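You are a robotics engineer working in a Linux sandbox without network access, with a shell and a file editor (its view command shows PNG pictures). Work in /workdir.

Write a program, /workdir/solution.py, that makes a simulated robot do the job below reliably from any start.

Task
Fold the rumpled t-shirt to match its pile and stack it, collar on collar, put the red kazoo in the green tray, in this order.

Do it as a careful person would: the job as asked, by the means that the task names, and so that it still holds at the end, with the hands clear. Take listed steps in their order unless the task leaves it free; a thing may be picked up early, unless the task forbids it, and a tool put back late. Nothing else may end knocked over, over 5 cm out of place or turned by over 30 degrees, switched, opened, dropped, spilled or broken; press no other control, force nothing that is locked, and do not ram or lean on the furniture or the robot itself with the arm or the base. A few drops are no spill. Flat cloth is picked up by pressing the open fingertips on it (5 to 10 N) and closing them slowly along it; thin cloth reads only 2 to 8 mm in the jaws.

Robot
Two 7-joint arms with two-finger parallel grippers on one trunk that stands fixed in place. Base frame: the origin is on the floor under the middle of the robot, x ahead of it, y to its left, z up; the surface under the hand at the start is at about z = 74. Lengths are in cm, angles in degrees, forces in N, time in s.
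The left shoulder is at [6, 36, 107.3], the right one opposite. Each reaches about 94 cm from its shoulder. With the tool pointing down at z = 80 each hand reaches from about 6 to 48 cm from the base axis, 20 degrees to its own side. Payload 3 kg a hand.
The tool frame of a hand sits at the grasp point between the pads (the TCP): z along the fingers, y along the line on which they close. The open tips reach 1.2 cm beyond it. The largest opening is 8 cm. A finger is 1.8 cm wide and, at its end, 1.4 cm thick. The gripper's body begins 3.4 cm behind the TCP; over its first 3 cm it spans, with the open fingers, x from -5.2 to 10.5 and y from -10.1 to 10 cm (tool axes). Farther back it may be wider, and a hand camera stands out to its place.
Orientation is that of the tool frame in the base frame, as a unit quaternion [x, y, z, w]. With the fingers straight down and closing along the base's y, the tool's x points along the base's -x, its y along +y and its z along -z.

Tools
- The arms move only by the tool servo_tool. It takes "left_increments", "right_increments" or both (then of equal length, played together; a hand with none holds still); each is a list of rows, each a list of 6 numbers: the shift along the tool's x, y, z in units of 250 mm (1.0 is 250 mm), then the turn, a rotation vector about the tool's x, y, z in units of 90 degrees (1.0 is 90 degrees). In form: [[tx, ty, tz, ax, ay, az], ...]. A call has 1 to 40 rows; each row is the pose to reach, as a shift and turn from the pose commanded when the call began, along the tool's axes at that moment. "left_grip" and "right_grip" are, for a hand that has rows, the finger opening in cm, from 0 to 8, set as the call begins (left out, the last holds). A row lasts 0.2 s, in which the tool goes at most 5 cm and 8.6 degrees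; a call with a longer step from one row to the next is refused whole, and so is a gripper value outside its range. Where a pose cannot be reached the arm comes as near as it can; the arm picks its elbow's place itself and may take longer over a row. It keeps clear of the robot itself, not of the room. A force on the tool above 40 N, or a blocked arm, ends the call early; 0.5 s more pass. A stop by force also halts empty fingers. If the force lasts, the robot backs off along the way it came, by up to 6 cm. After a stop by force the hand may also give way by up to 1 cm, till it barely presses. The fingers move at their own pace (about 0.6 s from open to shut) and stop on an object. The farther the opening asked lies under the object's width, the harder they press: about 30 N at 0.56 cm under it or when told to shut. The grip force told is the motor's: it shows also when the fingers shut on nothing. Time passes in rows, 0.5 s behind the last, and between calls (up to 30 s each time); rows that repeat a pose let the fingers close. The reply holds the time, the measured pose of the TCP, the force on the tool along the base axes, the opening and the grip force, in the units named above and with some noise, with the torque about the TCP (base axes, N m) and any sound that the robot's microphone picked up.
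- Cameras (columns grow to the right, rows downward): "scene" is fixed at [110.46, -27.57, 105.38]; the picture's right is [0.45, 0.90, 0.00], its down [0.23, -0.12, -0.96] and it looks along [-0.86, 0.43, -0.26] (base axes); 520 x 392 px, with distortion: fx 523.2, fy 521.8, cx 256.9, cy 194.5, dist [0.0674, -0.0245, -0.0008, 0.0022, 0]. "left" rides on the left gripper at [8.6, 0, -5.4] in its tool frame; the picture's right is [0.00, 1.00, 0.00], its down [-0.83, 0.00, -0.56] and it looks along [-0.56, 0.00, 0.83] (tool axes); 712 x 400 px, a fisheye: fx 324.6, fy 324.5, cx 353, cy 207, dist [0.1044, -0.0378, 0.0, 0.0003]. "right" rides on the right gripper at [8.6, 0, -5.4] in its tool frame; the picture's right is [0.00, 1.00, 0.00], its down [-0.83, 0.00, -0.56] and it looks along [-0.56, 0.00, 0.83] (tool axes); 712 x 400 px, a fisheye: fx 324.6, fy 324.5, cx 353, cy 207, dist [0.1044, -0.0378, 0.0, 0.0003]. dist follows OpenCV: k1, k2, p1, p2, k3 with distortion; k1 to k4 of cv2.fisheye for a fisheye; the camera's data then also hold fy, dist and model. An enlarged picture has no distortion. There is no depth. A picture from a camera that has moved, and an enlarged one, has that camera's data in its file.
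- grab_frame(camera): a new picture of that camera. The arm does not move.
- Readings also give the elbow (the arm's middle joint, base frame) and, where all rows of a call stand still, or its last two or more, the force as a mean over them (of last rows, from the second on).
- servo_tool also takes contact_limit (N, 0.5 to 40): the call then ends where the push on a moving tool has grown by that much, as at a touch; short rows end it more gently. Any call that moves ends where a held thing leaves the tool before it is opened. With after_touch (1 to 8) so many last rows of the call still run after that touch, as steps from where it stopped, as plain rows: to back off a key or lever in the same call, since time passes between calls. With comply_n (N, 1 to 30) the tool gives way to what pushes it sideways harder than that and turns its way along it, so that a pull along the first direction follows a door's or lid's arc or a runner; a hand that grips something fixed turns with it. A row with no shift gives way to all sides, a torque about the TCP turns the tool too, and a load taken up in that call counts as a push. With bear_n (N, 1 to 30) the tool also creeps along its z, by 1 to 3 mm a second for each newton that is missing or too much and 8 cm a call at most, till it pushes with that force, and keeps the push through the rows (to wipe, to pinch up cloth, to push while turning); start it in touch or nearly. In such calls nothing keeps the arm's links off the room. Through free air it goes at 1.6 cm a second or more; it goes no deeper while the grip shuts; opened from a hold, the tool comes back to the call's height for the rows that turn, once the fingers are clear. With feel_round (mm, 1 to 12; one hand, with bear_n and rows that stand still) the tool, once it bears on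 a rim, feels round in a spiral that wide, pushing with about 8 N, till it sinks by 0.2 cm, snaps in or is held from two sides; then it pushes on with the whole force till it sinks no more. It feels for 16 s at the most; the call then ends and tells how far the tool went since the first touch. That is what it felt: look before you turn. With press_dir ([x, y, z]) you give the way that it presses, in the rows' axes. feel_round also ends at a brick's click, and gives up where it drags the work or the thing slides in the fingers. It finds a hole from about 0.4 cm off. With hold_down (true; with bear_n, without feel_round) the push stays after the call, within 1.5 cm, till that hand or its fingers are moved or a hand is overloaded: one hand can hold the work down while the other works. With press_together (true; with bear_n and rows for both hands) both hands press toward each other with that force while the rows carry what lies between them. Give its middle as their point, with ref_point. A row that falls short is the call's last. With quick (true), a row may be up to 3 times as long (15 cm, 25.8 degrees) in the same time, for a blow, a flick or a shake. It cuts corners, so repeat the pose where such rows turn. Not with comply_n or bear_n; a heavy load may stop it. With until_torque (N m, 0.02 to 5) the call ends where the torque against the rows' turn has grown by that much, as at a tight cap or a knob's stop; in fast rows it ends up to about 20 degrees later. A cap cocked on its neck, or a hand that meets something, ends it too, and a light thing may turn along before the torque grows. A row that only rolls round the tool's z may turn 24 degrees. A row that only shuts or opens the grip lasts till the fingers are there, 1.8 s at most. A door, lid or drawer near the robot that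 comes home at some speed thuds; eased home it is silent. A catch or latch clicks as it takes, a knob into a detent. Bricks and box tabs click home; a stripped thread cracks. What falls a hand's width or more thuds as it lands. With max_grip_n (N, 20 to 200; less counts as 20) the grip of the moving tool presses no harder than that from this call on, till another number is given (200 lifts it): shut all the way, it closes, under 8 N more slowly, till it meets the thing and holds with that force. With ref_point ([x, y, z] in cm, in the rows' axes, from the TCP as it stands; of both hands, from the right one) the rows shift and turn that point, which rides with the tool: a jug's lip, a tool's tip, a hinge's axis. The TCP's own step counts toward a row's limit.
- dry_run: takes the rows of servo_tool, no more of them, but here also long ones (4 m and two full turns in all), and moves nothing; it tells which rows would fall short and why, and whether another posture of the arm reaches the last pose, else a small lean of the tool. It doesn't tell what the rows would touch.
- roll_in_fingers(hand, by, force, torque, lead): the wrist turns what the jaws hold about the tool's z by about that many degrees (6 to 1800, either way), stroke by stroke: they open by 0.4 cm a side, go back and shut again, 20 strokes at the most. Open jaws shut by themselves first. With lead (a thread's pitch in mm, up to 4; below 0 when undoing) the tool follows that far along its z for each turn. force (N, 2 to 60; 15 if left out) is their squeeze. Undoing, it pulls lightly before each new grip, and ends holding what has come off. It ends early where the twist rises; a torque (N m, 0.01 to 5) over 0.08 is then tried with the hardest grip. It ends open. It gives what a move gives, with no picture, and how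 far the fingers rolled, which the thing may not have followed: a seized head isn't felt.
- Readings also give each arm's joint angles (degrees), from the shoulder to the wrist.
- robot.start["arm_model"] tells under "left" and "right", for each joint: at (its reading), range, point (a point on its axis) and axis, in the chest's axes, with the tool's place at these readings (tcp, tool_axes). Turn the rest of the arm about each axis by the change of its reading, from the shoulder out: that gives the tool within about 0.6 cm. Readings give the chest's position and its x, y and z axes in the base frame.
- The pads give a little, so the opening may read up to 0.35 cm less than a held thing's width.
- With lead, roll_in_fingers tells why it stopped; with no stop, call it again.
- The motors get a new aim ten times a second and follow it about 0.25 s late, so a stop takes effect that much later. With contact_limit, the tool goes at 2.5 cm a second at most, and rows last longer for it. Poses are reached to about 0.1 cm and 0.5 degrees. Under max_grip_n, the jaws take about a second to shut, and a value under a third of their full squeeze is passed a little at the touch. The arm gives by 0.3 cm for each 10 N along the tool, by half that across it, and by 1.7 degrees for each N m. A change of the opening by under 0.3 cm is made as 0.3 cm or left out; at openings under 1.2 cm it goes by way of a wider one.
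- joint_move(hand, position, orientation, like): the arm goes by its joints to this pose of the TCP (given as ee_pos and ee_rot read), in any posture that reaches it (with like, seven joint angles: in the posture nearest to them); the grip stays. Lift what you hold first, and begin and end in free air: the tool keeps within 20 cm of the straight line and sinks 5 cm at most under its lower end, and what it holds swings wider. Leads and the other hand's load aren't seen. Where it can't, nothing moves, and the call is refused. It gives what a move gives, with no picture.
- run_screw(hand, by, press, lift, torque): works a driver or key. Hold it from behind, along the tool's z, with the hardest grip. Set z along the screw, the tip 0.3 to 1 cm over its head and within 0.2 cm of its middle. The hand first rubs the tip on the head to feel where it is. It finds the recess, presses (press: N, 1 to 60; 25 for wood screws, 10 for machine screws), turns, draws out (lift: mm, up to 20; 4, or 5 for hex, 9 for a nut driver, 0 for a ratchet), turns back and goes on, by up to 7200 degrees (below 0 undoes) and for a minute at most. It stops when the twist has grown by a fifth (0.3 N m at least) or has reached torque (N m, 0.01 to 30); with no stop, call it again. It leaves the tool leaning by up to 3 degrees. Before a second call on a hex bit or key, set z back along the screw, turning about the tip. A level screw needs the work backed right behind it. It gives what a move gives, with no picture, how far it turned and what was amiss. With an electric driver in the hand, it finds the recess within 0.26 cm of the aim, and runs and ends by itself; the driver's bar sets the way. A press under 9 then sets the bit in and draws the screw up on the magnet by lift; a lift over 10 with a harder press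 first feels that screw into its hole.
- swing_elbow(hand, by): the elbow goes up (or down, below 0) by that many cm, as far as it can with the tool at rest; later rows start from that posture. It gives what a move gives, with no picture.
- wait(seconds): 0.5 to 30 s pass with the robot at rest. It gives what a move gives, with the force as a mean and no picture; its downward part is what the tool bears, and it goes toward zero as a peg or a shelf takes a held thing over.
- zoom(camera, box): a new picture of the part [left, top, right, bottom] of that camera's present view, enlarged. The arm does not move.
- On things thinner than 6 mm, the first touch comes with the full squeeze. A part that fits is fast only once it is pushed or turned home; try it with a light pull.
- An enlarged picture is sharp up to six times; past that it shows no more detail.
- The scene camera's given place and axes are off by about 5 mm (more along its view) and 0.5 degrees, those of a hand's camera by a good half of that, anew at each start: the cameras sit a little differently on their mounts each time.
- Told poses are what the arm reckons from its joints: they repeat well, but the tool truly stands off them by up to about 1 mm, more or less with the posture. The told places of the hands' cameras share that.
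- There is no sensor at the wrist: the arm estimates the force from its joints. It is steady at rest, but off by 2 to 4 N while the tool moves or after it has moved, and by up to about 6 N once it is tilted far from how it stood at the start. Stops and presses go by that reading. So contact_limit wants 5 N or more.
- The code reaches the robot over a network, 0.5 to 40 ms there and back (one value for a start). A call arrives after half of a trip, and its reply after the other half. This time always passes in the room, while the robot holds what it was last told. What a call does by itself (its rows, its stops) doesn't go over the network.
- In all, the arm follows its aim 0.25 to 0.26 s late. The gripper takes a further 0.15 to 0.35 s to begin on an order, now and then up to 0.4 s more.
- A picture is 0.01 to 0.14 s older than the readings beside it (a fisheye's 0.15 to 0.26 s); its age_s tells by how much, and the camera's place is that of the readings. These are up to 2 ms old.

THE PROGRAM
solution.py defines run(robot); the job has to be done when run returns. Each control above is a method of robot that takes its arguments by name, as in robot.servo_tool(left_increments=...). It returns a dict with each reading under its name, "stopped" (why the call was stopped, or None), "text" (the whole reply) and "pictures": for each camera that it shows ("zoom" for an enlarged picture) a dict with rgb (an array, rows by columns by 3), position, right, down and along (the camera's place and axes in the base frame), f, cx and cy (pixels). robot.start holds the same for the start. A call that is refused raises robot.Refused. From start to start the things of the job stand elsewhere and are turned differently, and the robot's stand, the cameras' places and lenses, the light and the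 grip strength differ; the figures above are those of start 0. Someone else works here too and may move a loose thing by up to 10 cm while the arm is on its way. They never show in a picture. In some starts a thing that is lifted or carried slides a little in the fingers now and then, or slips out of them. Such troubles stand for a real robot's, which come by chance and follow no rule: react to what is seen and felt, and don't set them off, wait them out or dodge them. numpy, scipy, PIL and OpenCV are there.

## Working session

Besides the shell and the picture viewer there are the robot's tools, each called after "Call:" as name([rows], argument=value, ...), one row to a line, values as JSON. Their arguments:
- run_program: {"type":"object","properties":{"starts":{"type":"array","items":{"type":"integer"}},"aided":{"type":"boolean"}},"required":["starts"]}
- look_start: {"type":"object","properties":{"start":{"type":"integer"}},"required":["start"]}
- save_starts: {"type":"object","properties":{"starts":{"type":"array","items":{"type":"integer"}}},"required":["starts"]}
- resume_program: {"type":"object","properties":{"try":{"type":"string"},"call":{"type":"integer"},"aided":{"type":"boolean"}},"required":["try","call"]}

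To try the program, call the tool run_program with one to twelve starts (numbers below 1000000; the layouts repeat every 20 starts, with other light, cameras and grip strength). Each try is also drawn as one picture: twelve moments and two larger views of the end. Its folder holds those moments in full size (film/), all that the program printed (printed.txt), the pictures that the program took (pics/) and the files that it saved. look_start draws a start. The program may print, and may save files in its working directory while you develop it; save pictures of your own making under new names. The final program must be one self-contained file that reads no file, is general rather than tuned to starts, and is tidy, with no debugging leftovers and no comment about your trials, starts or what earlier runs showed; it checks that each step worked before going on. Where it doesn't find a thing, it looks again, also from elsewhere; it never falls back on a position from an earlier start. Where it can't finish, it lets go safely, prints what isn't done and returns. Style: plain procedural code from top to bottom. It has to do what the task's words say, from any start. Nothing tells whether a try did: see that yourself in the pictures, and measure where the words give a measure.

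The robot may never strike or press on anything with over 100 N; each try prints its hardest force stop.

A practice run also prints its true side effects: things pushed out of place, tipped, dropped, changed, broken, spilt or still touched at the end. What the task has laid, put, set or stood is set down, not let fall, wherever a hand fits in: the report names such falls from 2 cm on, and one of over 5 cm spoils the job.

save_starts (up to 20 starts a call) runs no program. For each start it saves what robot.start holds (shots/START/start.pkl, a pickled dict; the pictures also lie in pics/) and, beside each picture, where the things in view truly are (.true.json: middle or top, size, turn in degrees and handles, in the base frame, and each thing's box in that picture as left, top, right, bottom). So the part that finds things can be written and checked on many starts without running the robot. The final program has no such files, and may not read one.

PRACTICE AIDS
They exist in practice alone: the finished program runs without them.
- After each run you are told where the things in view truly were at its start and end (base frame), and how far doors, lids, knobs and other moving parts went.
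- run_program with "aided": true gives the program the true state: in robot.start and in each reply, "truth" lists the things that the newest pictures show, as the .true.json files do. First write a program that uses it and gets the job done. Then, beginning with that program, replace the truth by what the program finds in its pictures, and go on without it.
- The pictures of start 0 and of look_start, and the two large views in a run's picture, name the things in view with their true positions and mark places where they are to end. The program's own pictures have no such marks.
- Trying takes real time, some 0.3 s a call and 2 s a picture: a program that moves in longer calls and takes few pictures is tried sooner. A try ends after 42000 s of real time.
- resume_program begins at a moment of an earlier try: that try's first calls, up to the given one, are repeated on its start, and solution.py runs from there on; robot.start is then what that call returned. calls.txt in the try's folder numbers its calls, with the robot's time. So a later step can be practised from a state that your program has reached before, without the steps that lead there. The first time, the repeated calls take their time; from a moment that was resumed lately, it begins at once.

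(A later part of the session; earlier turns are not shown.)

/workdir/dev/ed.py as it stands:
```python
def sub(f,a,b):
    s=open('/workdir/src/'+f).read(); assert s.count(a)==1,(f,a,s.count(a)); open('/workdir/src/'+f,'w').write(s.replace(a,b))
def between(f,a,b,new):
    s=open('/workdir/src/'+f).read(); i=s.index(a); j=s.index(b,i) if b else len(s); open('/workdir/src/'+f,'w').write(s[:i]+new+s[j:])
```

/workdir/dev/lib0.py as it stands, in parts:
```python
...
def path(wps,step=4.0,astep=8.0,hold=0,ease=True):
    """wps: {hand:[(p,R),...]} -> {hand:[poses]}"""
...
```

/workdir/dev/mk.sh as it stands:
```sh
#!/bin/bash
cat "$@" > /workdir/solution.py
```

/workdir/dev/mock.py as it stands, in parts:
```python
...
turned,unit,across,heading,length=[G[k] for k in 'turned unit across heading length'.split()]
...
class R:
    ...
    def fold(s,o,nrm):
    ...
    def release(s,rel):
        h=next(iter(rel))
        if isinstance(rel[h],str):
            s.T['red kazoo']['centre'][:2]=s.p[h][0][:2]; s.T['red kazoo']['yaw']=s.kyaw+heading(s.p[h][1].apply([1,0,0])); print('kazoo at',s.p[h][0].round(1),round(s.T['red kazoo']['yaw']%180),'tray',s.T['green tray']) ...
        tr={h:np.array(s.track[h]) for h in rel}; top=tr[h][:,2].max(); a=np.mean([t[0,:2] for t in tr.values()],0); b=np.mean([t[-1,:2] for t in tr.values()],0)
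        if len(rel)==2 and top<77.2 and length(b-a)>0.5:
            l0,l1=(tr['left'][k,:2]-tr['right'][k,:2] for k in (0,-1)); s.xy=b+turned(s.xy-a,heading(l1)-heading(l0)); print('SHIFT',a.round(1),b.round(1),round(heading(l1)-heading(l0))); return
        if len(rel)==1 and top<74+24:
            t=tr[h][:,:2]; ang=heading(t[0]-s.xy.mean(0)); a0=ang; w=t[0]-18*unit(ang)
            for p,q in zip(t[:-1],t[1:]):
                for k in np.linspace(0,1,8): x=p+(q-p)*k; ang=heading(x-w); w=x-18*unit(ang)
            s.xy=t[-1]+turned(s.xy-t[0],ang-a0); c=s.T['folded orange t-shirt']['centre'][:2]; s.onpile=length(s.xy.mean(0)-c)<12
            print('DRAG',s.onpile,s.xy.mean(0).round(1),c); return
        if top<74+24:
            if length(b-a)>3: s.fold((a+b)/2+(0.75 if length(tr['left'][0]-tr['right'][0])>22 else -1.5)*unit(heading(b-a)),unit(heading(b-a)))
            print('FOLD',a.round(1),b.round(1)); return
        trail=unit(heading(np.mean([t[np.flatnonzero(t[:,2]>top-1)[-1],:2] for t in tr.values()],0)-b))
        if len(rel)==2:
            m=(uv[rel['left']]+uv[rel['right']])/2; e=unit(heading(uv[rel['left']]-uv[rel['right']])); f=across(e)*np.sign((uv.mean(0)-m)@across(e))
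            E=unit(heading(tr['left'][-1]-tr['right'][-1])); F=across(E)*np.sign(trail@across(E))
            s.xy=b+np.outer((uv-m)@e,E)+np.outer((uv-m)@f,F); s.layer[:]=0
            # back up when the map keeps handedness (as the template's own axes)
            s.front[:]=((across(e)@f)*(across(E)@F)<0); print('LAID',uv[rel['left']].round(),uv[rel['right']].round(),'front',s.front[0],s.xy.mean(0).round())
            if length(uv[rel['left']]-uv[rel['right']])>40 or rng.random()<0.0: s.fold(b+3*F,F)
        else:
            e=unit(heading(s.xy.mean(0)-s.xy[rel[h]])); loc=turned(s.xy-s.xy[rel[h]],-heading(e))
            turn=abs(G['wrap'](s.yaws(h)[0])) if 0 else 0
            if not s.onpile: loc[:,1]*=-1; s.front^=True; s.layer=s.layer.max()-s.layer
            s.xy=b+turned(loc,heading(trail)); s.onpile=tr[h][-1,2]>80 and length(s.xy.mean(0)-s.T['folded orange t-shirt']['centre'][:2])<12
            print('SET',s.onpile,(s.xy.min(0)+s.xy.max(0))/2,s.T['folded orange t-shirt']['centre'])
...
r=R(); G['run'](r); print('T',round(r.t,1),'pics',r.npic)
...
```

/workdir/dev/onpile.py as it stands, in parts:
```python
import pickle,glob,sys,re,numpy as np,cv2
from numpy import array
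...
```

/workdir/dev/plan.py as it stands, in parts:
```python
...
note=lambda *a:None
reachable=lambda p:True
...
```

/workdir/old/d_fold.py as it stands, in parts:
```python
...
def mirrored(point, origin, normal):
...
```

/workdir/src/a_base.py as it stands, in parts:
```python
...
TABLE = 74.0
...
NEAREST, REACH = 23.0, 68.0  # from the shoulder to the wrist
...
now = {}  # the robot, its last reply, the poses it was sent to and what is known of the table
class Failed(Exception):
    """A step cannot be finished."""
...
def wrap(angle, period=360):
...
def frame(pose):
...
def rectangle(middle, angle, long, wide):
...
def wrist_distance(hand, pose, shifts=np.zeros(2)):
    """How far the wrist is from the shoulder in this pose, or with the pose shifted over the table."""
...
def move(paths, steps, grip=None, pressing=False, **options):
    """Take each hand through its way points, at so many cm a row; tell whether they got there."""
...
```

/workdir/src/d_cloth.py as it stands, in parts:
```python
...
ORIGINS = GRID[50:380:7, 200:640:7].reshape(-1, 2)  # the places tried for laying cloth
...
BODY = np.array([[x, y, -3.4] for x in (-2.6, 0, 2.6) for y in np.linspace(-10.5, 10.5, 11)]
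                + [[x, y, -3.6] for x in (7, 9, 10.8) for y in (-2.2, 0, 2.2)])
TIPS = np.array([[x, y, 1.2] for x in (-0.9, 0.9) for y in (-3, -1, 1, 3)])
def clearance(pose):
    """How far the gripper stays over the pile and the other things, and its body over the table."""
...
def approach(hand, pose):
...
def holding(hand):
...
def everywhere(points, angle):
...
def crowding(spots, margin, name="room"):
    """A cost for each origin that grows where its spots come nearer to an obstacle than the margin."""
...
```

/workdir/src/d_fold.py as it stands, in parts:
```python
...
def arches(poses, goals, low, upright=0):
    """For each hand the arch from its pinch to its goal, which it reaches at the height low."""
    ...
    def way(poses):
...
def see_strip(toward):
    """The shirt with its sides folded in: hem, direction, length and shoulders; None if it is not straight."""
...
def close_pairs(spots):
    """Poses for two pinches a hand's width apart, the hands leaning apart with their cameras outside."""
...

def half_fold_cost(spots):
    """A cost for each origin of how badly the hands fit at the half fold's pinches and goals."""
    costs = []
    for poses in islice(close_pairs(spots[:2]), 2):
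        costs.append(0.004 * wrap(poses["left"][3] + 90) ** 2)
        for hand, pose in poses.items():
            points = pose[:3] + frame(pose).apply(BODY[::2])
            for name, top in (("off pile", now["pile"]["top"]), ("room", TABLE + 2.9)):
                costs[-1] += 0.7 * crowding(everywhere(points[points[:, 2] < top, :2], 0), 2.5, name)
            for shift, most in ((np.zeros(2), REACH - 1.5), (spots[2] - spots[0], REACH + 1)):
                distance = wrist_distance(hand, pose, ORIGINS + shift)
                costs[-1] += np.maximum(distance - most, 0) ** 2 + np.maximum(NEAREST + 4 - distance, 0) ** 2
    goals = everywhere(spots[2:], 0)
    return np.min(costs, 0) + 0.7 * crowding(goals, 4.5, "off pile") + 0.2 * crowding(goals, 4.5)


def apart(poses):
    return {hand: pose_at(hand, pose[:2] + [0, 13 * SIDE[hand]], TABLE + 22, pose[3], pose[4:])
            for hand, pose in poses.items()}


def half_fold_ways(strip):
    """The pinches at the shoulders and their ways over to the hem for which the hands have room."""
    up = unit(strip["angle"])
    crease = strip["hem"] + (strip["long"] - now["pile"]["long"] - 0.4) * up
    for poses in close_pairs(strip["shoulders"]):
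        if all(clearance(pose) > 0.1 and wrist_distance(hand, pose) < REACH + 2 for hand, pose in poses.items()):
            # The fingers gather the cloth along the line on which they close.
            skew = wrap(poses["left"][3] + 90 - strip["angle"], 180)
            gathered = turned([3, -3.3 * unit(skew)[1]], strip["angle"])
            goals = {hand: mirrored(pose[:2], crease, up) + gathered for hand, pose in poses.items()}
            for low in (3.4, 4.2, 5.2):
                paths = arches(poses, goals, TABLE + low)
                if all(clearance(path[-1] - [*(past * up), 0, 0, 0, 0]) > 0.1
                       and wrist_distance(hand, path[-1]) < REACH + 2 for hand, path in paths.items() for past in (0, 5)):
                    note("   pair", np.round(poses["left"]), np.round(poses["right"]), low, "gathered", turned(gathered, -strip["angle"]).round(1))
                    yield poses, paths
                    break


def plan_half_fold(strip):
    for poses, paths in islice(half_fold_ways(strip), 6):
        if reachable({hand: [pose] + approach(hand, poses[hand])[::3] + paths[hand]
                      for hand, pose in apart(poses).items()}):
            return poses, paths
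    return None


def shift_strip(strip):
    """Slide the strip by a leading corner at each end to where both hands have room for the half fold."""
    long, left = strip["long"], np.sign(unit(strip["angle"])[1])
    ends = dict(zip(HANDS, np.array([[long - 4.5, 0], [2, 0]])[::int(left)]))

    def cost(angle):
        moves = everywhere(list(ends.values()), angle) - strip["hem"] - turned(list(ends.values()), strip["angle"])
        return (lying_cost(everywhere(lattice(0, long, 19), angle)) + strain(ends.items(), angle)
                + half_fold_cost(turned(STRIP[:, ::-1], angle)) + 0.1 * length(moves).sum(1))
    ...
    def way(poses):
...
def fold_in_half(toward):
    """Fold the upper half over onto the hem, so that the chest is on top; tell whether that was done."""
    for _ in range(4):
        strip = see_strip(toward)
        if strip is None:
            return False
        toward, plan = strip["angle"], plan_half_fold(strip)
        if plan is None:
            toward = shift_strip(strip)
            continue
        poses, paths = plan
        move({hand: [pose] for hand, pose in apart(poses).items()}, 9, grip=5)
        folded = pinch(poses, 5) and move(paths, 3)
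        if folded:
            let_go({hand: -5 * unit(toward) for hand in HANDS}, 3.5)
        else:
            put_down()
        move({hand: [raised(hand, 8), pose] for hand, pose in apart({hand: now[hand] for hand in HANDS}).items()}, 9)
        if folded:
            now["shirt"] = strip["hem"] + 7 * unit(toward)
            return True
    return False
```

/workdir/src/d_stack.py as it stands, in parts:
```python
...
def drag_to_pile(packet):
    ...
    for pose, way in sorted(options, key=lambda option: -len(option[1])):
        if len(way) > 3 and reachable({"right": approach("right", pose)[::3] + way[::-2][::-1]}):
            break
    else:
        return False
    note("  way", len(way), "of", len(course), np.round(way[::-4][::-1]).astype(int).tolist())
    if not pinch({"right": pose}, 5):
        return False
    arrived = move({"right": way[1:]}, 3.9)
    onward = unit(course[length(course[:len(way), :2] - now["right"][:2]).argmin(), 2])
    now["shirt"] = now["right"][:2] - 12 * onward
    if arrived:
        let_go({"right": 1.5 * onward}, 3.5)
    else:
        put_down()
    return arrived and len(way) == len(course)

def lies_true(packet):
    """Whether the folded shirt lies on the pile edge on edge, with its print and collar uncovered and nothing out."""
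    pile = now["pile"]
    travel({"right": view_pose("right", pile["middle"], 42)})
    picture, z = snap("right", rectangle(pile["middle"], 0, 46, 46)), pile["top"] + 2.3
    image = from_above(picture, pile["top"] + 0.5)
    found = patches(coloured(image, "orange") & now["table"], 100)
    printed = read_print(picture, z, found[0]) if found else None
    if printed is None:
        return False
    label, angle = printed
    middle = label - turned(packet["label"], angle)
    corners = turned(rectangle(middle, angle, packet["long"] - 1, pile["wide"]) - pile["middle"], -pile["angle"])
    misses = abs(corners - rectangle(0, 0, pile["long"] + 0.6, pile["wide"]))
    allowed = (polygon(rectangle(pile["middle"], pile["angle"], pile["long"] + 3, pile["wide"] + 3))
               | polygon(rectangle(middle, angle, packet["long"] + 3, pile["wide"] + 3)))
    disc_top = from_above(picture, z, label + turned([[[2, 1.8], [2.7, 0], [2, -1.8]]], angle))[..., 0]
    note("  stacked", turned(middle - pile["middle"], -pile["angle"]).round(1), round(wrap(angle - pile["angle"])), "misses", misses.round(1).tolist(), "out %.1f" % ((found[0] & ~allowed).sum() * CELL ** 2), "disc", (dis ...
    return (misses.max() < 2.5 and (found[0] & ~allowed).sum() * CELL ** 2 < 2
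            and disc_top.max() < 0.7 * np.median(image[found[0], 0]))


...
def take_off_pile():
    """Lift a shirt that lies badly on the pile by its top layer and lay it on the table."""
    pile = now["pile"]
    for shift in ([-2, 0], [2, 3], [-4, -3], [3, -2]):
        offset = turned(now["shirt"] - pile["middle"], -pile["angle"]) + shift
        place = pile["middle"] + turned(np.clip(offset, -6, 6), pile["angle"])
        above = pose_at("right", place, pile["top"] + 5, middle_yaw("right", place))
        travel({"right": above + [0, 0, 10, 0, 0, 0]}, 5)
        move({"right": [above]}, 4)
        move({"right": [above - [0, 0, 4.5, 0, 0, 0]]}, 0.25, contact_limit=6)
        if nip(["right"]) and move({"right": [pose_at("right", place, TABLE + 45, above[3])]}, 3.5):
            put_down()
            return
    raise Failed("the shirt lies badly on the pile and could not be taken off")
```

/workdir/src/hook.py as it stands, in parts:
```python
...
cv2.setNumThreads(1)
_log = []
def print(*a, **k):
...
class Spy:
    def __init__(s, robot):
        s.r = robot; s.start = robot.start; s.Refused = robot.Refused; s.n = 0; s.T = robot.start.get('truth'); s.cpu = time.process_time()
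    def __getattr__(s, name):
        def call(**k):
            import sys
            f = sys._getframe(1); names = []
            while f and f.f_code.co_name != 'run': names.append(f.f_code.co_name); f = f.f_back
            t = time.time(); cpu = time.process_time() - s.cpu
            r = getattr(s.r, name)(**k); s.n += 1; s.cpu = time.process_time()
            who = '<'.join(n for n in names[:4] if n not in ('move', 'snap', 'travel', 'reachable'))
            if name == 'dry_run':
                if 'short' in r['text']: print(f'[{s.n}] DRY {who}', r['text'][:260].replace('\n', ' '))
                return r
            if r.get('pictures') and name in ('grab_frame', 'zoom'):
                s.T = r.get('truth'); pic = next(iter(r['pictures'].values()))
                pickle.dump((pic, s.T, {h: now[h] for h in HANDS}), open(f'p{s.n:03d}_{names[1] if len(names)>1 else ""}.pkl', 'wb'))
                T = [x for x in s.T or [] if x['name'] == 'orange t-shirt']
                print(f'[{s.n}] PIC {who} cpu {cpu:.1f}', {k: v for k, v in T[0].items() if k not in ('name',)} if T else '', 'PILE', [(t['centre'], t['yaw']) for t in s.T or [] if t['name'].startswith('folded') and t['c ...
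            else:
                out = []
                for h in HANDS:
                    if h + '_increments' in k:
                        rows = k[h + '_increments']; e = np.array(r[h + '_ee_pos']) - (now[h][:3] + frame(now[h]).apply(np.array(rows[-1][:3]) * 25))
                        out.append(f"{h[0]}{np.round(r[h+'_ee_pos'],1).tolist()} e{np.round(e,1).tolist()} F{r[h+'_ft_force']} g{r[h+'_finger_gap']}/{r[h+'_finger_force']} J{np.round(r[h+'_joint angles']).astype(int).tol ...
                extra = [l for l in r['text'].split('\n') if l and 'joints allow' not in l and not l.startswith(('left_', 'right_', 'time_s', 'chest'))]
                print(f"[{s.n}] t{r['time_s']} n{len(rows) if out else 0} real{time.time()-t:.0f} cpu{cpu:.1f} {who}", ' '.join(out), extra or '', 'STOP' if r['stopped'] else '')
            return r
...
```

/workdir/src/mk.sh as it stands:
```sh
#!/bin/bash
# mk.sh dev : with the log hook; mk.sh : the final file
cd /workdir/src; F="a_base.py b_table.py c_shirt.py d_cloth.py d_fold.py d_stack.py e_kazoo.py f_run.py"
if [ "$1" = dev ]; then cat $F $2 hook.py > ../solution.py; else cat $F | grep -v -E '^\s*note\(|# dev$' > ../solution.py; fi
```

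```bash
cd /workdir; python3 - <<'E'
exec(open('/workdir/dev/ed.py').read())
sub('d_stack.py','rectangle(middle, angle, packet["long"] - 1, pile["wide"])','rectangle(middle, angle, packet["long"], pile["wide"])')
sub('d_stack.py','rectangle(0, 0, pile["long"] + 0.6, pile["wide"]))','rectangle([0.5, 0], 0, pile["long"] + 0.6, pile["wide"]))')
sub('d_stack.py','''            return
    raise Failed("the shirt lies badly on the pile and could not be taken off")
''','''            return
''')
sub('d_stack.py','arrived = move({"right": way[1:]}, 3.9)','arrived = move({"right": way[1:]}, 3.9) and holding("right")')
sub('hook.py','''J{np.round(r[h+'_joint angles']).astype(int).tolist()}"''','''J{np.round(r[h+'_joint angles']).astype(int).tolist()} E{np.round(r.get(h+'_elbow',0)).astype(int).tolist()}"''')
sub('hook.py','''                extra = [''','''                if name == 'joint_move': h = k['hand']; out = []; print('  JOINT', h, np.round(k['position'], 1), r[h + '_ee_pos'], np.round(r[h + '_joint angles']), r.get(h + '_elbow'))
                extra = [''')
sub('hook.py','''            r = getattr(s.r, name)(**k); s.n += 1; s.cpu = time.process_time()
''','''            try: r = getattr(s.r, name)(**k)
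            except s.Refused as e: print('  REFUSED', name, e); raise
            s.n += 1; s.cpu = time.process_time()
            if r.get('time_s', 0) > LIMIT and not _log[1:]: _log.append(1); raise Failed('dev time limit')
''')
sub('hook.py','_log = []','_log = []; LIMIT = 430')
E
src/mk.sh dev; python3 dev/onpile.py | grep -v packet; (for s in 0 7 13 19; do timeout 250 python3 dev/mock.py $s > /tmp/m$s.txt 2>&1; done & for s in 2 9 14 16; do timeout 250 python3 dev/mock.py $s > /tmp/m$s.txt 2>&1; done; wait); for s in 0 7 13 19 2 9 14 16; do echo == $s; grep -E "Trace|Error|AGAIN|Stopped|SHIFT|DRAG|^T |stacked|pair|kazoo at|FAR|CLOSE|JOINT" /tmp/m$s.txt | cut -c1-170; done
```

```text
  stacked [ 1.8 -2.2] -1 misses [[1.8, 2.5], [1.3, 2.5], [0.7, 1.9], [1.2, 1.9]] out 0.0 disc [[0.34 0.31 0.29]]
0 False
  stacked [ 1.1 -1.1] 4 misses [[0.0, 0.5], [1.1, 0.4], [1.3, 1.8], [0.2, 1.8]] out 0.0 disc [[0.43 0.38 0.34]]
1 True
  stacked [ 3.  -2.4] -6 misses [[2.7, 3.5], [0.8, 3.4], [2.4, 1.3], [4.2, 1.4]] out 0.0 disc [[0.35 0.33 0.35]]
2 False
  stacked [ 1.4 -0.5] 2 misses [[0.8, 0.1], [1.5, 0.0], [1.1, 0.9], [0.4, 0.9]] out 3.5 disc [[0.37 0.34 0.31]]
6 False
  stacked [ 0.5 -0.7] -3 misses [[1.2, 1.5], [0.1, 1.4], [1.1, 0.0], [0.0, 0.0]] out 0.0 disc [[0.34 0.34 0.36]]
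9 True
  stacked [-0.1  2.4] 1 misses [[0.6, 2.6], [0.2, 2.6], [0.6, 2.1], [1.0, 2.1]] out 0.0 disc [[0.38 0.39 0.33]]
13 False
  stacked [ 1.8 -0.5] -4 misses [[1.9, 1.5], [0.5, 1.4], [0.6, 0.4], [2.1, 0.3]] out 0.0 disc [[0.31 0.25 0.26]]
16 True
  stacked [ 1.9 -1.1] 1 misses [[1.8, 1.0], [2.0, 1.0], [0.9, 1.2], [0.7, 1.2]] out 0.3 disc [[0.35 0.37 0.37]]
18 True
{'angle': np.float64(104.79675674438477), 'long': np.float64(23.757857061865785), 'wide': np.float64(20.220628255370134), 'label': array([0.07892853, 1.55744245]), 'middle': array([47.61243843,  4.44577006])}
== 0
   pair [ 49. -28.  75. -39.  14. -11.] [ 65. -27.  75. 141. -14.  11.] 3.4 gathered [3.  2.3]
  AGAIN
   pair [ 44.   6.  75. -19.  17.  -6.] [ 58.  13.  75. 161. -17.   6.] 5.2 gathered [3.  2.3]
  AGAIN
   pair [ 44.   6.  75. -19.  17.  -6.] [ 58.  13.  75. 161. -17.   6.] 5.2 gathered [3.  2.3]
  AGAIN
   pair [ 44.   6.  75. -19.  17.  -6.] [ 58.  13.  75. 161. -17.   6.] 5.2 gathered [3.  2.3]
  AGAIN
Stopped: dev time limit. Not done: fold the t-shirt and stack it on its pile; put the red kazoo in the green tray.
   FAR left [ 61. -34.  79.] 71
   FAR left [ 61. -35.  79.] 72
   FAR left [ 61. -35.  82.] 71
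   FAR left [ 61. -35.  84.] 71
   FAR left [ 62. -35.  79.] 72
   FAR left [ 62. -35.  82.] 72
   FAR left [ 62. -35.  84.] 71
   FAR left [ 61. -35.  79.] 72
   FAR left [ 61. -35.  82.] 71
   FAR left [ 61. -35.  84.] 71
T 433.5 pics 41
== 7
   pair [ 64.   8.  75. -78.   4. -18.] [ 74.  -3.  75. 102.  -4.  18.] 5.2 gathered [3.  1.7]
  AGAIN
   pair [ 64.   8.  75. -79.   4. -18.] [ 74.  -3.  75. 101.  -4.  18.] 5.2 gathered [3.  1.7]
  AGAIN
   pair [ 64.   8.  75. -90.   0. -18.] [74. -3. 75. 90. -0. 18.] 5.2 gathered [3.  2.2]
  AGAIN
   pair [ 64.   8.  75. -78.   4. -18.] [ 74.  -3.  75. 102.  -4.  18.] 5.2 gathered [3.  1.7]
  AGAIN
Stopped: dev time limit. Not done: fold the t-shirt and stack it on its pile; put the red kazoo in the green tray.
SHIFT [ 63.2 -13.3] [ 54.8 -11. ] -90
SHIFT [ 63.2 -13.3] [ 54.8 -11. ] -90
SHIFT [ 63.2 -13.3] [ 54.8 -11. ] -90
SHIFT [ 63.3 -13.5] [ 54.8 -11. ] -90
T 433.8 pics 47
== 13
   pair [ 62.   7.  75. -85.   2. -18.] [74. -3. 75. 95. -2. 18.] 5.2 gathered [3.  2.3]
  AGAIN
   pair [ 62.   9.  75. -70.   6. -17.] [ 74.  -2.  75. 110.  -6.  17.] 5.2 gathered [3.  1.7]
  AGAIN
   pair [ 62.   9.  75. -70.   6. -17.] [ 74.  -2.  75. 110.  -6.  17.] 5.2 gathered [3.  1.7]
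  AGAIN
   pair [ 62.   7.  75. -85.   2. -18.] [74. -3. 75. 95. -2. 18.] 5.2 gathered [3.  2.3]
  AGAIN
Stopped: dev time limit. Not done: fold the t-shirt and stack it on its pile; put the red kazoo in the green tray.
SHIFT [ 56.9 -15. ] [ 55.8 -13.3] -46
SHIFT [ 64.4 -10.6] [ 55.8 -11.9] -66
SHIFT [ 64.4 -10.3] [ 55.8 -11.9] -66
SHIFT [ 57.  -14.6] [ 56.1 -12.9] -47
   FAR left [80.  7. 68.] 71
   FAR right [ 84. -21.  68.] 72
   FAR left [80.  7. 63.] 73
   FAR right [ 84. -21.  63.] 74
   FAR left [81.  7. 58.] 75
   FAR right [ 85. -20.  58.] 76
   FAR left [81.  7. 54.] 78
   FAR right [ 86. -20.  54.] 79
   FAR left [82.  6. 49.] 80
   FAR right [ 86. -20.  49.] 82
   FAR left [82.  6. 45.] 83
   FAR right [ 87. -20.  45.] 86
   FAR left [83.  6. 40.] 86
   FAR right [ 87. -20.  40.] 89
   FAR left [84.  6. 35.] 89
   FAR right [ 88. -20.  35.] 92
   FAR left [84.  6. 31.] 92
   FAR right [ 88. -20.  31.] 94
   FAR left [84.  6. 31.] 92
   FAR right [ 88. -20.  31.] 93
   FAR left [84.  6. 31.] 91
   FAR right [ 88. -20.  31.] 92
   FAR left [84.  6. 31.] 91
   FAR right [ 88. -20.  31.] 91
   FAR left [84.  6. 31.] 91
   FAR right [ 88. -20.  31.] 91
   FAR left [84.  6. 31.] 91
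   FAR right [ 88. -20.  31.] 91
   FAR left [84.  6. 31.] 92
   FAR right [ 88. -20.  31.] 92
   FAR left [84.  6. 31.] 93
   FAR right [ 88. -20.  31.] 93
   FAR left [84.  6. 31.] 93
   FAR right [ 88. -20.  31.] 93
   FAR left [84.  6. 33.] 91
   FAR right [ 88. -20.  33.] 91
   FAR left [84.  6. 36.] 89
   FAR right [ 88. -20.  36.] 89
   FAR left [84.  6. 44.] 84
   FAR right [ 88. -20.  44.] 84
   FAR left [84.  6. 51.] 79
   FAR right [ 88. -20.  51.] 79
   FAR left [84.  6. 59.] 74
   FAR right [ 88. -20.  59.] 75
   FAR left [84.  6. 67.] 71
   FAR right [ 88. -20.  67.] 71
T 440.8 pics 43
== 19
   pair [ 68.   5.  75. -86.   1. -18.] [77. -8. 75. 94. -1. 18.] 5.2 gathered [3.  1.7]
  AGAIN
   pair [ 68.   5.  75. -86.   1. -18.] [77. -8. 75. 94. -1. 18.] 5.2 gathered [3.  1.7]
  AGAIN
   pair [ 68.   5.  75. -86.   1. -18.] [77. -8. 75. 94. -1. 18.] 5.2 gathered [3.  1.6]
  AGAIN
   pair [ 68.   5.  75. -86.   1. -18.] [77. -8. 75. 94. -1. 18.] 5.2 gathered [3.  1.7]
  AGAIN
Stopped: dev time limit. Not done: fold the t-shirt and stack it on its pile; put the red kazoo in the green tray.
SHIFT [ 61.2 -10.9] [ 56.4 -13.2] -74
SHIFT [ 61.2 -10.8] [ 56.4 -13.2] -74
SHIFT [ 61.1 -10.7] [ 56.4 -13.2] -74
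SHIFT [ 59.  -12.5] [ 56.4 -13.2] -71
   FAR left [34. -9. 30.] 71
   FAR left [34. -9. 30.] 71
   FAR left [34. -9. 30.] 71
   FAR left [34. -9. 30.] 71
   FAR left [34. -9. 30.] 72
   FAR left [34. -9. 30.] 72
   FAR left [34. -9. 30.] 71
   FAR left [34. -9. 30.] 71
   FAR left [34. -9. 32.] 71
T 441.0 pics 43
== 2
   pair [ 44. -34.  75. -62.   8. -16.] [ 57. -42.  75. 118.  -8.  16.] 3.4 gathered [3.  1.7]
  AGAIN
   pair [ 66.   0.  75. -90.   0. -18.] [ 78. -10.  75.  90.  -0.  18.] 3.4 gathered [3.  2.5]
  AGAIN
   pair [ 66.   0.  75. -90.  -0. -18.] [ 78. -10.  75.  90.   0.  18.] 3.4 gathered [3.  2.5]
  AGAIN
   pair [ 66.   0.  75. -90.   0. -18.] [ 78. -10.  75.  90.  -0.  18.] 3.4 gathered [3.  2.5]
  AGAIN
Stopped: dev time limit. Not done: fold the t-shirt and stack it on its pile; put the red kazoo in the green tray.
SHIFT [ 58.1 -28.8] [ 60.3 -21.1] -46
SHIFT [ 64.5 -24.5] [ 60.  -20.3] -82
SHIFT [ 64.7 -24. ] [ 60.  -20.3] -81
SHIFT [ 64.7 -24. ] [ 60.  -20.3] -81
T 435.8 pics 48
== 9
   pair [ 62.  16.  75. -86.   1. -18.] [71.  3. 75. 94. -1. 18.] 5.2 gathered [3.  1.7]
  AGAIN
   pair [ 62.  19.  75. -86.   1. -18.] [71.  6. 75. 94. -1. 18.] 5.2 gathered [3.  1.6]
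  AGAIN
   pair [ 62.  19.  75. -86.   1. -18.] [71.  6. 75. 94. -1. 18.] 5.2 gathered [3.  1.7]
  AGAIN
   pair [ 62.  19.  75. -86.   1. -18.] [71.  6. 75. 94. -1. 18.] 5.2 gathered [3.  1.7]
  AGAIN
Stopped: dev time limit. Not done: fold the t-shirt and stack it on its pile; put the red kazoo in the green tray.
SHIFT [52.1 -3.3] [50.8 -2. ] -46
SHIFT [65.7 -1.9] [50.8  0.8] -82
SHIFT [65.8 -3.5] [50.8  0.8] -82
SHIFT [65.7 -2. ] [50.8  0.8] -82
T 436.0 pics 47
== 14
   pair [ 64.  15.  75. -86.   1. -18.] [72.  1. 75. 94. -1. 18.] 5.2 gathered [3.  1.7]
  AGAIN
   pair [ 64.  15.  75. -86.   1. -18.] [72.  1. 75. 94. -1. 18.] 5.2 gathered [3.  1.7]
  AGAIN
   pair [ 64.  15.  75. -86.   1. -18.] [72.  2. 75. 94. -1. 18.] 5.2 gathered [3.  1.6]
  AGAIN
   pair [ 64.  15.  75. -86.   1. -18.] [72.  2. 75. 94. -1. 18.] 5.2 gathered [3.  1.6]
  AGAIN
Stopped: dev time limit. Not done: fold the t-shirt and stack it on its pile; put the red kazoo in the green tray.
SHIFT [61.2 -0.3] [52.2 -3.4] -66
SHIFT [52.4 -2. ] [52.2 -3.4] -46
SHIFT [52.4 -2. ] [52.2 -3.4] -47
SHIFT [52.2 -1.8] [52.2 -3.4] -46
T 439.2 pics 43
== 16
  AGAIN
  AGAIN
  AGAIN
Stopped: dev time limit. Not done: fold the t-shirt and stack it on its pile; put the red kazoo in the green tray.
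SHIFT [ 60.6 -18.4] [ 52.3 -20.1] -65
SHIFT [ 60.8 -18.4] [ 52.2 -20.1] -66
SHIFT [ 60.8 -18.4] [ 52.2 -20.1] -66
SHIFT [ 60.8 -18.2] [ 52.2 -20.1] -66
T 435.6 pics 39
```

```bash
cd /workdir; python3 - <<'E'
exec(open('/workdir/dev/ed.py').read())
sub('hook.py','''            if r.get('time_s', 0) > LIMIT and not _log[1:]: _log.append(1); raise Failed('dev time limit')
''','''            s.t = r.get('time_s', s.t)
''')
sub('hook.py','''            try: r = getattr''','''            if s.t > LIMIT and name in ('zoom', 'grab_frame') and 'spread' in names: raise Failed('dev time limit')
            try: r = getattr''')
sub('hook.py','s.n = 0;','s.n = 0; s.t = 0;')
E
src/mk.sh dev; head -42 /tmp/m0.txt | cut -c1-220; cat dev/plan.py
```

```text
  lay cost 3.1 [43. -8.] -8 1
  lay cost 0.3 [71. -7.] 0 -1
  flat? [ 4.   1.2 99.   3. ] overlap 0.68 front False score 80 missing 176 out 0
  lay cost 14.2 [ 33. -14.] 8 1.0
  flat? [0.2 0.1 0.3 0.1] overlap 0.99 front True score 194 missing 0 out 0
  lay cost 14.0 [72. -2.] 24 -1.0
  lay cost 14.2 [ 33. -14.] 8 1.0
  flat? [0.1 0.2 0.1 0.3] overlap 0.99 front False score 174 missing 0 out 0
  side 1 {'left': [39.0, 8.0, 75.0, -84.0, 0.0, -0.0], 'right': [34.0, -21.0, 75.0, 96.0, -0.0, 0.0]}
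  first crease excess [-0.1 -0. ] moved [-0. -0.]
  side -1 {'left': [66.0, 11.0, 75.0, -84.0, 0.0, -0.0], 'right': [78.0, -16.0, 75.0, 96.0, -0.0, 0.0]}
  strip [52.9 11.1] -84.1 40.8 [[-8.6, -8.7, -8.8, -9.0, -9.0, -9.2, -9.3, -9.4, -9.6, -9.6, -9.8, -9.9], [8.6, 8.7, 8.8, 8.9, 9.0, 9.2, 9.2, 9.4, 9.6, 9.7, 9.8, 9.9]]
   pair [ 49. -28.  75. -39.  14. -11.] [ 65. -27.  75. 141. -14.  11.] 3.4 gathered [3.  2.3]
  packet {'angle': 92.6, 'long': 21.0, 'wide': 19.5, 'label': [-1.3, 0.2], 'middle': [54.9, 1.8]} print 89 end 11.8 fill 0.91
  AGAIN
  lay cost 3.0 [43. -7.] -8 1
  lay cost 0.3 [71. -7.] 0 -1
  flat? [99.   6.7  0.2  0.1] overlap 0.66 front True score 116 missing 230 out 0
  lay cost 13.9 [77. -4.] 8 -1.0
  flat? [0.2 0.  0.2 0.1] overlap 0.99 front False score 175 missing 0 out 0
  side -1 {'left': [35.0, -8.0, 75.0, -64.0, 0.0, -0.0], 'right': [55.0, -30.0, 75.0, 116.0, 4.0, -9.0]}
  first crease excess [-0.1 -0.1] moved [-0. -0.]
  side 1 {'left': [75.0, 11.0, 75.0, -64.0, 0.0, -0.0], 'right': [79.0, -18.0, 75.0, 116.0, -0.0, 0.0]}
  strip [ 68.  -25.2] 116.1 40.8 [[-8.5, -8.7, -8.8, -8.9, -9.1, -9.1, -9.3, -9.4, -9.5, -9.7, -9.7, -9.9], [8.6, 8.7, 8.8, 8.9, 9.0, 9.1, 9.2, 9.4, 9.6, 9.6, 9.8, 9.9]]
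   pair [ 44.   6.  75. -19.  17.  -6.] [ 58.  13.  75. 161. -17.   6.] 5.2 gathered [3.  2.3]
  packet {'angle': -68.2, 'long': 20.8, 'wide': 19.5, 'label': [-1.4, -0.1], 'middle': [62.7, -17.0]} print -71 end 11.8 fill 0.92
  AGAIN
  lay cost 3.1 [40. -7.] -16 1
  lay cost 0.3 [70. -5.] 0 -1
  flat? [0.3 0.1 0.3 0. ] overlap 1.00 front True score 194 missing 0 out 0
  lay cost 24.4 [ 35. -14.] 16 1.0
  lay cost 13.9 [77. -4.] 8 -1.0
  flat? [0.3 0.2 0.2 0.2] overlap 0.99 front False score 174 missing 0 out 0
  side -1 {'left': [35.0, -9.0, 75.0, -64.0, 0.0, -0.0], 'right': [55.0, -30.0, 75.0, 116.0, 4.0, -9.0]}
  first crease excess [-0.2 -0. ] moved [-0. -0.]
  side 1 {'left': [75.0, 11.0, 75.0, -64.0, 0.0, -0.0], 'right': [79.0, -18.0, 75.0, 116.0, -0.0, 0.0]}
  strip [ 68.2 -25.3] 116.4 40.8 [[-8.5, -8.7, -8.8, -8.9, -9.0, -9.1, -9.3, -9.4, -9.5, -9.6, -9.8, -9.9], [8.5, 8.6, 8.8, 8.9, 9.0, 9.2, 9.2, 9.4, 9.5, 9.6, 9.8, 9.9]]
   pair [ 44.   6.  75. -19.  17.  -6.] [ 58.  13.  75. 161. -17.   6.] 5.2 gathered [3.  2.3]
  packet {'angle': -67.1, 'long': 20.8, 'wide': 19.5, 'label': [-1.4, -0.1], 'middle': [62.7, -17.2]} print -70 end 11.9 fill 0.91
  AGAIN
  lay cost 3.0 [43. -7.] -8 1
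  lay cost 0.3 [71. -7.] 0 -1
import pickle,sys,time,numpy as np,cv2
for f in 'a_base b_table c_shirt d_cloth d_fold d_stack'.split(): exec(open(f'/workdir/src/{f}.py').read())
note=lambda *a:None
reachable=lambda p:True
S=pickle.load(open('/workdir/dev/states.pkl','rb')); ims=[]
rng=np.random.default_rng(0)
for s in map(int,sys.argv[1].split(',')) if len(sys.argv)>1 else range(20):
    now.update(S[s]); note_room(); out=f'{s:2d}'
    for sleeve_hand in HANDS:
        for trailing in (1,-1):
            hem_hand = HANDS[sleeve_hand == "left"]
            held = np.array([HEM + [-1.5, 1.5], CUFF - [2.1, 0.2]]); along = unit(heading(held[1] - held[0]))
            axes = np.array([across(along), along * SIDE[sleeve_hand]]).T
            cloth = (np.vstack([OUTLINE, PATTERN[0][0][::3], lattice(5, 35, 19)[:, ::-1]]) - held.mean(0)) @ axes
            others = (held * [-1, 1] - held.mean(0)) @ axes
            costs=[]; msgs=[]; note=lambda *a:costs.append(a[0].split()[-1]) if "lay" in a[0] else msgs.append(a)
            t=time.time(); plan = plan_lay(cloth, zip((hem_hand, sleeve_hand), others), length(held[1] - held[0]) / 2, trailing,(STRIP - held.mean(0)) @ axes); t=time.time()-t
            W=lambda p:plan['middle']+turned((np.asarray(p,float)-held.mean(0))@axes*[trailing,1],plan['angle'])
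            ang=heading(W([0,1])-W([0,0])); ok=0
            for k in range(8):
                d=rng.normal(0,1.3,2); 
                ok+=plan_half_fold(dict(hem=W([0,0])+d,angle=ang,long=41.5,shoulders=list(W(STRIP[:2])+d))) is not None
            if ok<3 and len(sys.argv)>2:
                msgs.clear(); plan_half_fold(dict(hem=W([0,0]),angle=ang,long=41.5,shoulders=list(W(STRIP[:2])))); print(s,sleeve_hand,trailing,W([0,0]).round(),round(ang)); [print(*m) for m in msgs]
            sh=''
            if ok<8:
                st=dict(hem=W([0,0]),angle=ang,long=41.5); msgs.clear(); choose=lambda o,w:msgs.append(all(o.values())); put_down=lambda:0; shift_strip(st); _,hem,a2,_e=msgs[0]; k2=0
                for k in range(8):
                    d=rng.normal(0,1.0,2); k2+=plan_half_fold(dict(hem=hem+d,angle=a2,long=41.5,shoulders=list(hem+d+turned(STRIP[:2,::-1],a2)))) is not None
                sh=f'>{a2:.0f}:{k2}'+('' if msgs[1] else '!')
            far=max(length(W(p*[k,1])-SHOULDER[h][:2]) for k in (1,-1) for h,p in zip((hem_hand,sleeve_hand),held))
            out+=f" | {sleeve_hand[0]}{trailing:+d} c{float(costs[0]):4.0f} a{ang:4.0f} ok{ok}{sh:8s} far{far:3.0f} rm{at(now['room'],W(OUTLINE)).min():4.1f} in{at(now['inside'],W(OUTLINE)).min():4.1f}"
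            im=np.zeros(GRID.shape[:2]+(3,),np.uint8); im[now['table']]=110; im[now['board']]=(0,200,200); im[now['things']]=(0,160,0); im[polygon(W(OUTLINE))]=(30,100,220)
            ims.append(cv2.resize(im[::-1,::-1],(205,112),interpolation=cv2.INTER_AREA))
    print(out)
print(t)
while len(ims)%8: ims.append(ims[0]*0)
cv2.imwrite('/workdir/dev/t.png',np.vstack([np.hstack(ims[k:k+8]) for k in range(0,len(ims),8)]))
```

```bash
cd /workdir; python3 - <<'E'
exec(open('/workdir/dev/ed.py').read())
between('d_fold.py','def half_fold_cost','def apart','''def half_fold_cost(spots):
    """A cost for each origin of how badly the hands fit at the half fold's pinches and goals."""
    costs = []
    for poses in islice(close_pairs(spots[:2]), 2):
        costs.append(0.004 * wrap(poses["left"][3] + 90) ** 2)
        for (hand, pose), over in product(poses.items(), (0, 1)):
            pose = pose + over * np.array([*(spots[2] - spots[0]), 2, 0, 0, 0])
            points = pose[:3] + frame(pose).apply(np.vstack([BODY[::2], TIPS[::3]]))
            for name, top in (("off pile", now["pile"]["top"]), ("room", TABLE + 2.9)):
                costs[-1] += 0.5 * crowding(everywhere(points[points[:, 2] < top, :2], 0), 2.5, name)
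            distance = wrist_distance(hand, pose, ORIGINS)
            costs[-1] += np.maximum(distance - REACH + 1.5 - 2 * over, 0) ** 2 + np.maximum(NEAREST + 4 - distance, 0) ** 2
    return np.min(costs, 0)


''')
between('d_fold.py','def half_fold_ways','def shift_strip','''def half_fold_ways(strip, low):
    """The pinches at the shoulders and their ways to so low over the hem for which the hands have room."""
    up = unit(strip["angle"])
    crease = strip["hem"] + (strip["long"] - now["pile"]["long"] - 0.4) * up
    for poses in close_pairs(strip["shoulders"]):
        # The fingers gather the cloth along the line on which they close.
        skew = wrap(poses["left"][3] + 90 - strip["angle"], 180)
        gathered = turned([3, -3.3 * unit(skew)[1]], strip["angle"])
        paths = arches(poses, {hand: mirrored(pose[:2], crease, up) + gathered for hand, pose in poses.items()}, TABLE + low)
        if all(clearance(pose) > 0.1 and wrist_distance(hand, pose) < REACH + 2.5 for hand, path in paths.items()
               for pose in (poses[hand], path[-1], path[-1] - [*(5 * up), 0, 0, 0, 0])):
            note("   pair", np.round(poses["left"]), np.round(poses["right"]), low, "gathered", turned(gathered, -strip["angle"]).round(1))
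            yield poses, paths


def plan_half_fold(strip, lows):
    for poses, paths in (way for low in lows for way in islice(half_fold_ways(strip, low), 4)):
        if reachable({hand: [pose] + approach(hand, poses[hand])[::3] + paths[hand]
                      for hand, pose in apart(poses).items()}):
            return poses, paths
    return None


''')
sub('d_fold.py','''    for _ in range(4):
        strip = see_strip(toward)''','''    for attempt in range(4):
        strip = see_strip(toward)''')
sub('d_fold.py','plan_half_fold(strip)\n        if plan','plan_half_fold(strip, (3.4, 4.1, 5.2)[:2 + attempt])\n        if plan')
s=open('/workdir/dev/mock.py').read()
a="if length(b-a)>3: s.fold((a+b)/2+(0.75 if length(tr['left'][0]-tr['right'][0])>22 else -1.5)*unit(heading(b-a)),unit(heading(b-a)))"
assert a in s
s=s.replace(a,"""if length(b-a)>3 and len(rel)==2:
                ln=tr['left'][0,:2]-tr['right'][0,:2]; nn=unit(heading(b-a)) if length(ln)>22 else across(unit(heading(ln)))*np.sign(across(ln)@(b-a))
                s.fold((a+b)/2+(0.75 if length(ln)>22 else 1.3)*nn,nn)""")
open('/workdir/dev/mock.py','w').write(s)
s=open('/workdir/dev/plan.py').read()
s=s.replace("+d))) is not None\n            if ok<3","+d)),(3.4,4.1)) is not None\n            if ok<3").replace("a2)))) is not None","a2))),(3.4,4.1)) is not None").replace("long=41.5","long=42")
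open('/workdir/dev/plan.py','w').write(s)
E
src/mk.sh dev; time python3 dev/plan.py | cut -c1-260
```

```text
 0 | l+1 c  25 a  88 ok8         far 79 rm 5.3 in 1.4 | l-1 c  14 a 116 ok0>42:8    far 76 rm 5.4 in 7.0 | r+1 c  14 a -64 ok1>-138:8  far 74 rm 5.0 in 2.2 | r-1 c  13 a -84 ok8         far 75 rm 4.6 in 5.4
 1 | l+1 c  26 a  88 ok8         far 78 rm 4.2 in 0.4 | l-1 c  14 a 124 ok0>42:8    far 75 rm 7.4 in 7.0 | r+1 c  15 a -64 ok2>-122:8  far 72 rm 4.7 in 2.6 | r-1 c   9 a-100 ok8         far 74 rm 5.2 in 4.8
 2 | l+1 c 162 a 112 ok0>58:6    far 83 rm 1.6 in-3.0 | l-1 c  37 a 132 ok0>58:7    far 78 rm 5.9 in 0.2 | r+1 c  67 a -32 ok0>-122:8  far 78 rm 3.6 in 0.2 | r-1 c  19 a -76 ok0>-122:8  far 77 rm 5.5 in 1.4
 3 | l+1 c  42 a  72 ok0>26:8    far 79 rm 2.0 in 0.8 | l-1 c  21 a 108 ok0>26:8    far 75 rm 2.6 in 1.8 | r+1 c  31 a -72 ok0>-154:6  far 78 rm 2.8 in 0.8 | r-1 c  26 a -84 ok0>-154:1  far 79 rm 3.2 in 1.8
 4 | l+1 c  30 a  88 ok7>42:8    far 78 rm 3.4 in 1.2 | l-1 c  18 a 108 ok0>42:8    far 77 rm 3.6 in 6.4 | r+1 c  23 a -64 ok2>-138:8  far 76 rm 2.7 in 3.4 | r-1 c  14 a-100 ok0>-138:8  far 76 rm 5.8 in 7.0
 5 | l+1 c  25 a  88 ok8         far 79 rm 5.2 in 1.4 | l-1 c  15 a 116 ok0>42:8    far 76 rm 3.8 in 7.0 | r+1 c  17 a -64 ok7>-130:8  far 74 rm 3.6 in 2.2 | r-1 c  10 a -92 ok8         far 75 rm 4.1 in 6.0
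 6 | l+1 c  78 a  88 ok0>26:8    far 78 rm 2.0 in-0.6 | l-1 c  31 a 108 ok0>26:8    far 75 rm 1.7 in 2.0 | r+1 c  45 a -72 ok0>-154:0  far 77 rm 1.6 in 1.0 | r-1 c  43 a -76 ok0>-154:4  far 79 rm 2.5 in 2.4
 7 | l+1 c  58 a  96 ok2>34:8    far 77 rm 0.6 in 1.4 | l-1 c  24 a 140 ok0>34:8    far 78 rm 4.6 in 9.4 | r+1 c  50 a -72 ok0>-146:8  far 77 rm 2.6 in 9.2 | r-1 c  48 a -92 ok3>-146:8  far 81 rm 3.9 in13.6
 8 | l+1 c  40 a  88 ok1>26:8    far 77 rm 3.0 in 1.6 | l-1 c  17 a 124 ok0>26:8    far 76 rm 4.2 in 5.4 | r+1 c  27 a -72 ok0>-154:8  far 75 rm 2.8 in 5.8 | r-1 c  19 a-100 ok0>-154:8  far 77 rm 4.8 in 8.8
 9 | l+1 c  50 a  80 ok2>26:8    far 76 rm 0.6 in 7.6 | l-1 c  31 a 116 ok0>26:8    far 80 rm 4.8 in15.4 | r+1 c  52 a -72 ok0>-154:8  far 78 rm 0.8 in11.2 | r-1 c  35 a-100 ok0>-154:8  far 79 rm 1.8 in14.2
10 | l+1 c  60 a  88 ok6>34:8    far 81 rm 3.7 in-0.8 | l-1 c  18 a 108 ok0>34:8    far 78 rm 4.2 in 1.8 | r+1 c  26 a -72 ok6>-138:7  far 75 rm 3.6 in 0.8 | r-1 c  16 a -84 ok8         far 76 rm 4.0 in 1.8
11 | l+1 c  25 a  88 ok8         far 77 rm 3.4 in 2.2 | l-1 c  18 a 116 ok0>42:8    far 75 rm 3.8 in 6.4 | r+1 c  26 a -72 ok3>-138:8  far 76 rm 4.1 in 6.4 | r-1 c  19 a -92 ok4>-138:7  far 77 rm 3.2 in 8.0
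12 | l+1 c  17 a  72 ok8         far 79 rm 3.4 in 3.2 | l-1 c  14 a 116 ok0>66:8    far 76 rm 4.8 in 7.4 | r+1 c  14 a -64 ok6>-122:8  far 74 rm 5.3 in 2.6 | r-1 c   8 a-116 ok8         far 76 rm 8.1 in 1.8
13 | l+1 c  78 a  96 ok0>26:8    far 80 rm 2.4 in-1.4 | l-1 c  31 a 116 ok0>26:8    far 77 rm 2.1 in 3.6 | r+1 c  42 a -64 ok0>-146:4  far 77 rm 3.0 in 1.6 | r-1 c  35 a -76 ok1>-146:6  far 75 rm 1.6 in 2.2
14 | l+1 c  22 a  80 ok5>26:8    far 76 rm 3.4 in 2.0 | l-1 c  14 a 100 ok2>26:8    far 75 rm 3.9 in 4.4 | r+1 c  18 a -72 ok0>-154:8  far 74 rm 3.2 in 1.4 | r-1 c  14 a-108 ok5>-154:8  far 74 rm 3.7 in 5.2
15 | l+1 c  10 a  80 ok8         far 77 rm 5.0 in 5.8 | l-1 c  13 a  84 ok8         far 78 rm 7.0 in 6.2 | r+1 c  11 a -40 ok7>-130:8  far 74 rm 5.6 in 1.4 | r-1 c   4 a-132 ok8         far 76 rm 4.3 in 2.6
16 | l+1 c  30 a 112 ok0>42:8    far 75 rm 5.0 in 1.6 | l-1 c  14 a 124 ok0>42:8    far 75 rm 6.7 in 6.4 | r+1 c  17 a -64 ok0>-122:8  far 72 rm 5.4 in 2.2 | r-1 c  14 a -84 ok0>-122:8  far 75 rm 7.6 in 6.4
17 | l+1 c  28 a  88 ok8         far 79 rm 5.2 in 1.2 | l-1 c  14 a 116 ok0>42:8    far 76 rm 5.4 in 6.8 | r+1 c  14 a -64 ok6>-130:8  far 74 rm 4.6 in 2.0 | r-1 c  10 a -92 ok8         far 75 rm 4.2 in 5.8
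18 | l+1 c  26 a  80 ok8         far 79 rm 3.0 in 1.8 | l-1 c  14 a 108 ok8         far 75 rm 4.2 in 5.0 | r+1 c  17 a -72 ok1>-130:7  far 74 rm 4.0 in 4.0 | r-1 c  15 a -84 ok6>-130:8  far 75 rm 3.9 in 5.0
19 | l+1 c  76 a 104 ok0>26:8    far 78 rm 2.2 in-0.2 | l-1 c  36 a 108 ok0>26:8    far 79 rm 2.3 in 3.4 | r+1 c  40 a -72 ok0>-138:6  far 74 rm 2.4 in 1.2 | r-1 c  31 a -76 ok0>-138:6  far 77 rm 2.4 in 4.0
1.1327450275421143
real	4m3.153s
user	3m48.508s
sys	0m10.332s
```

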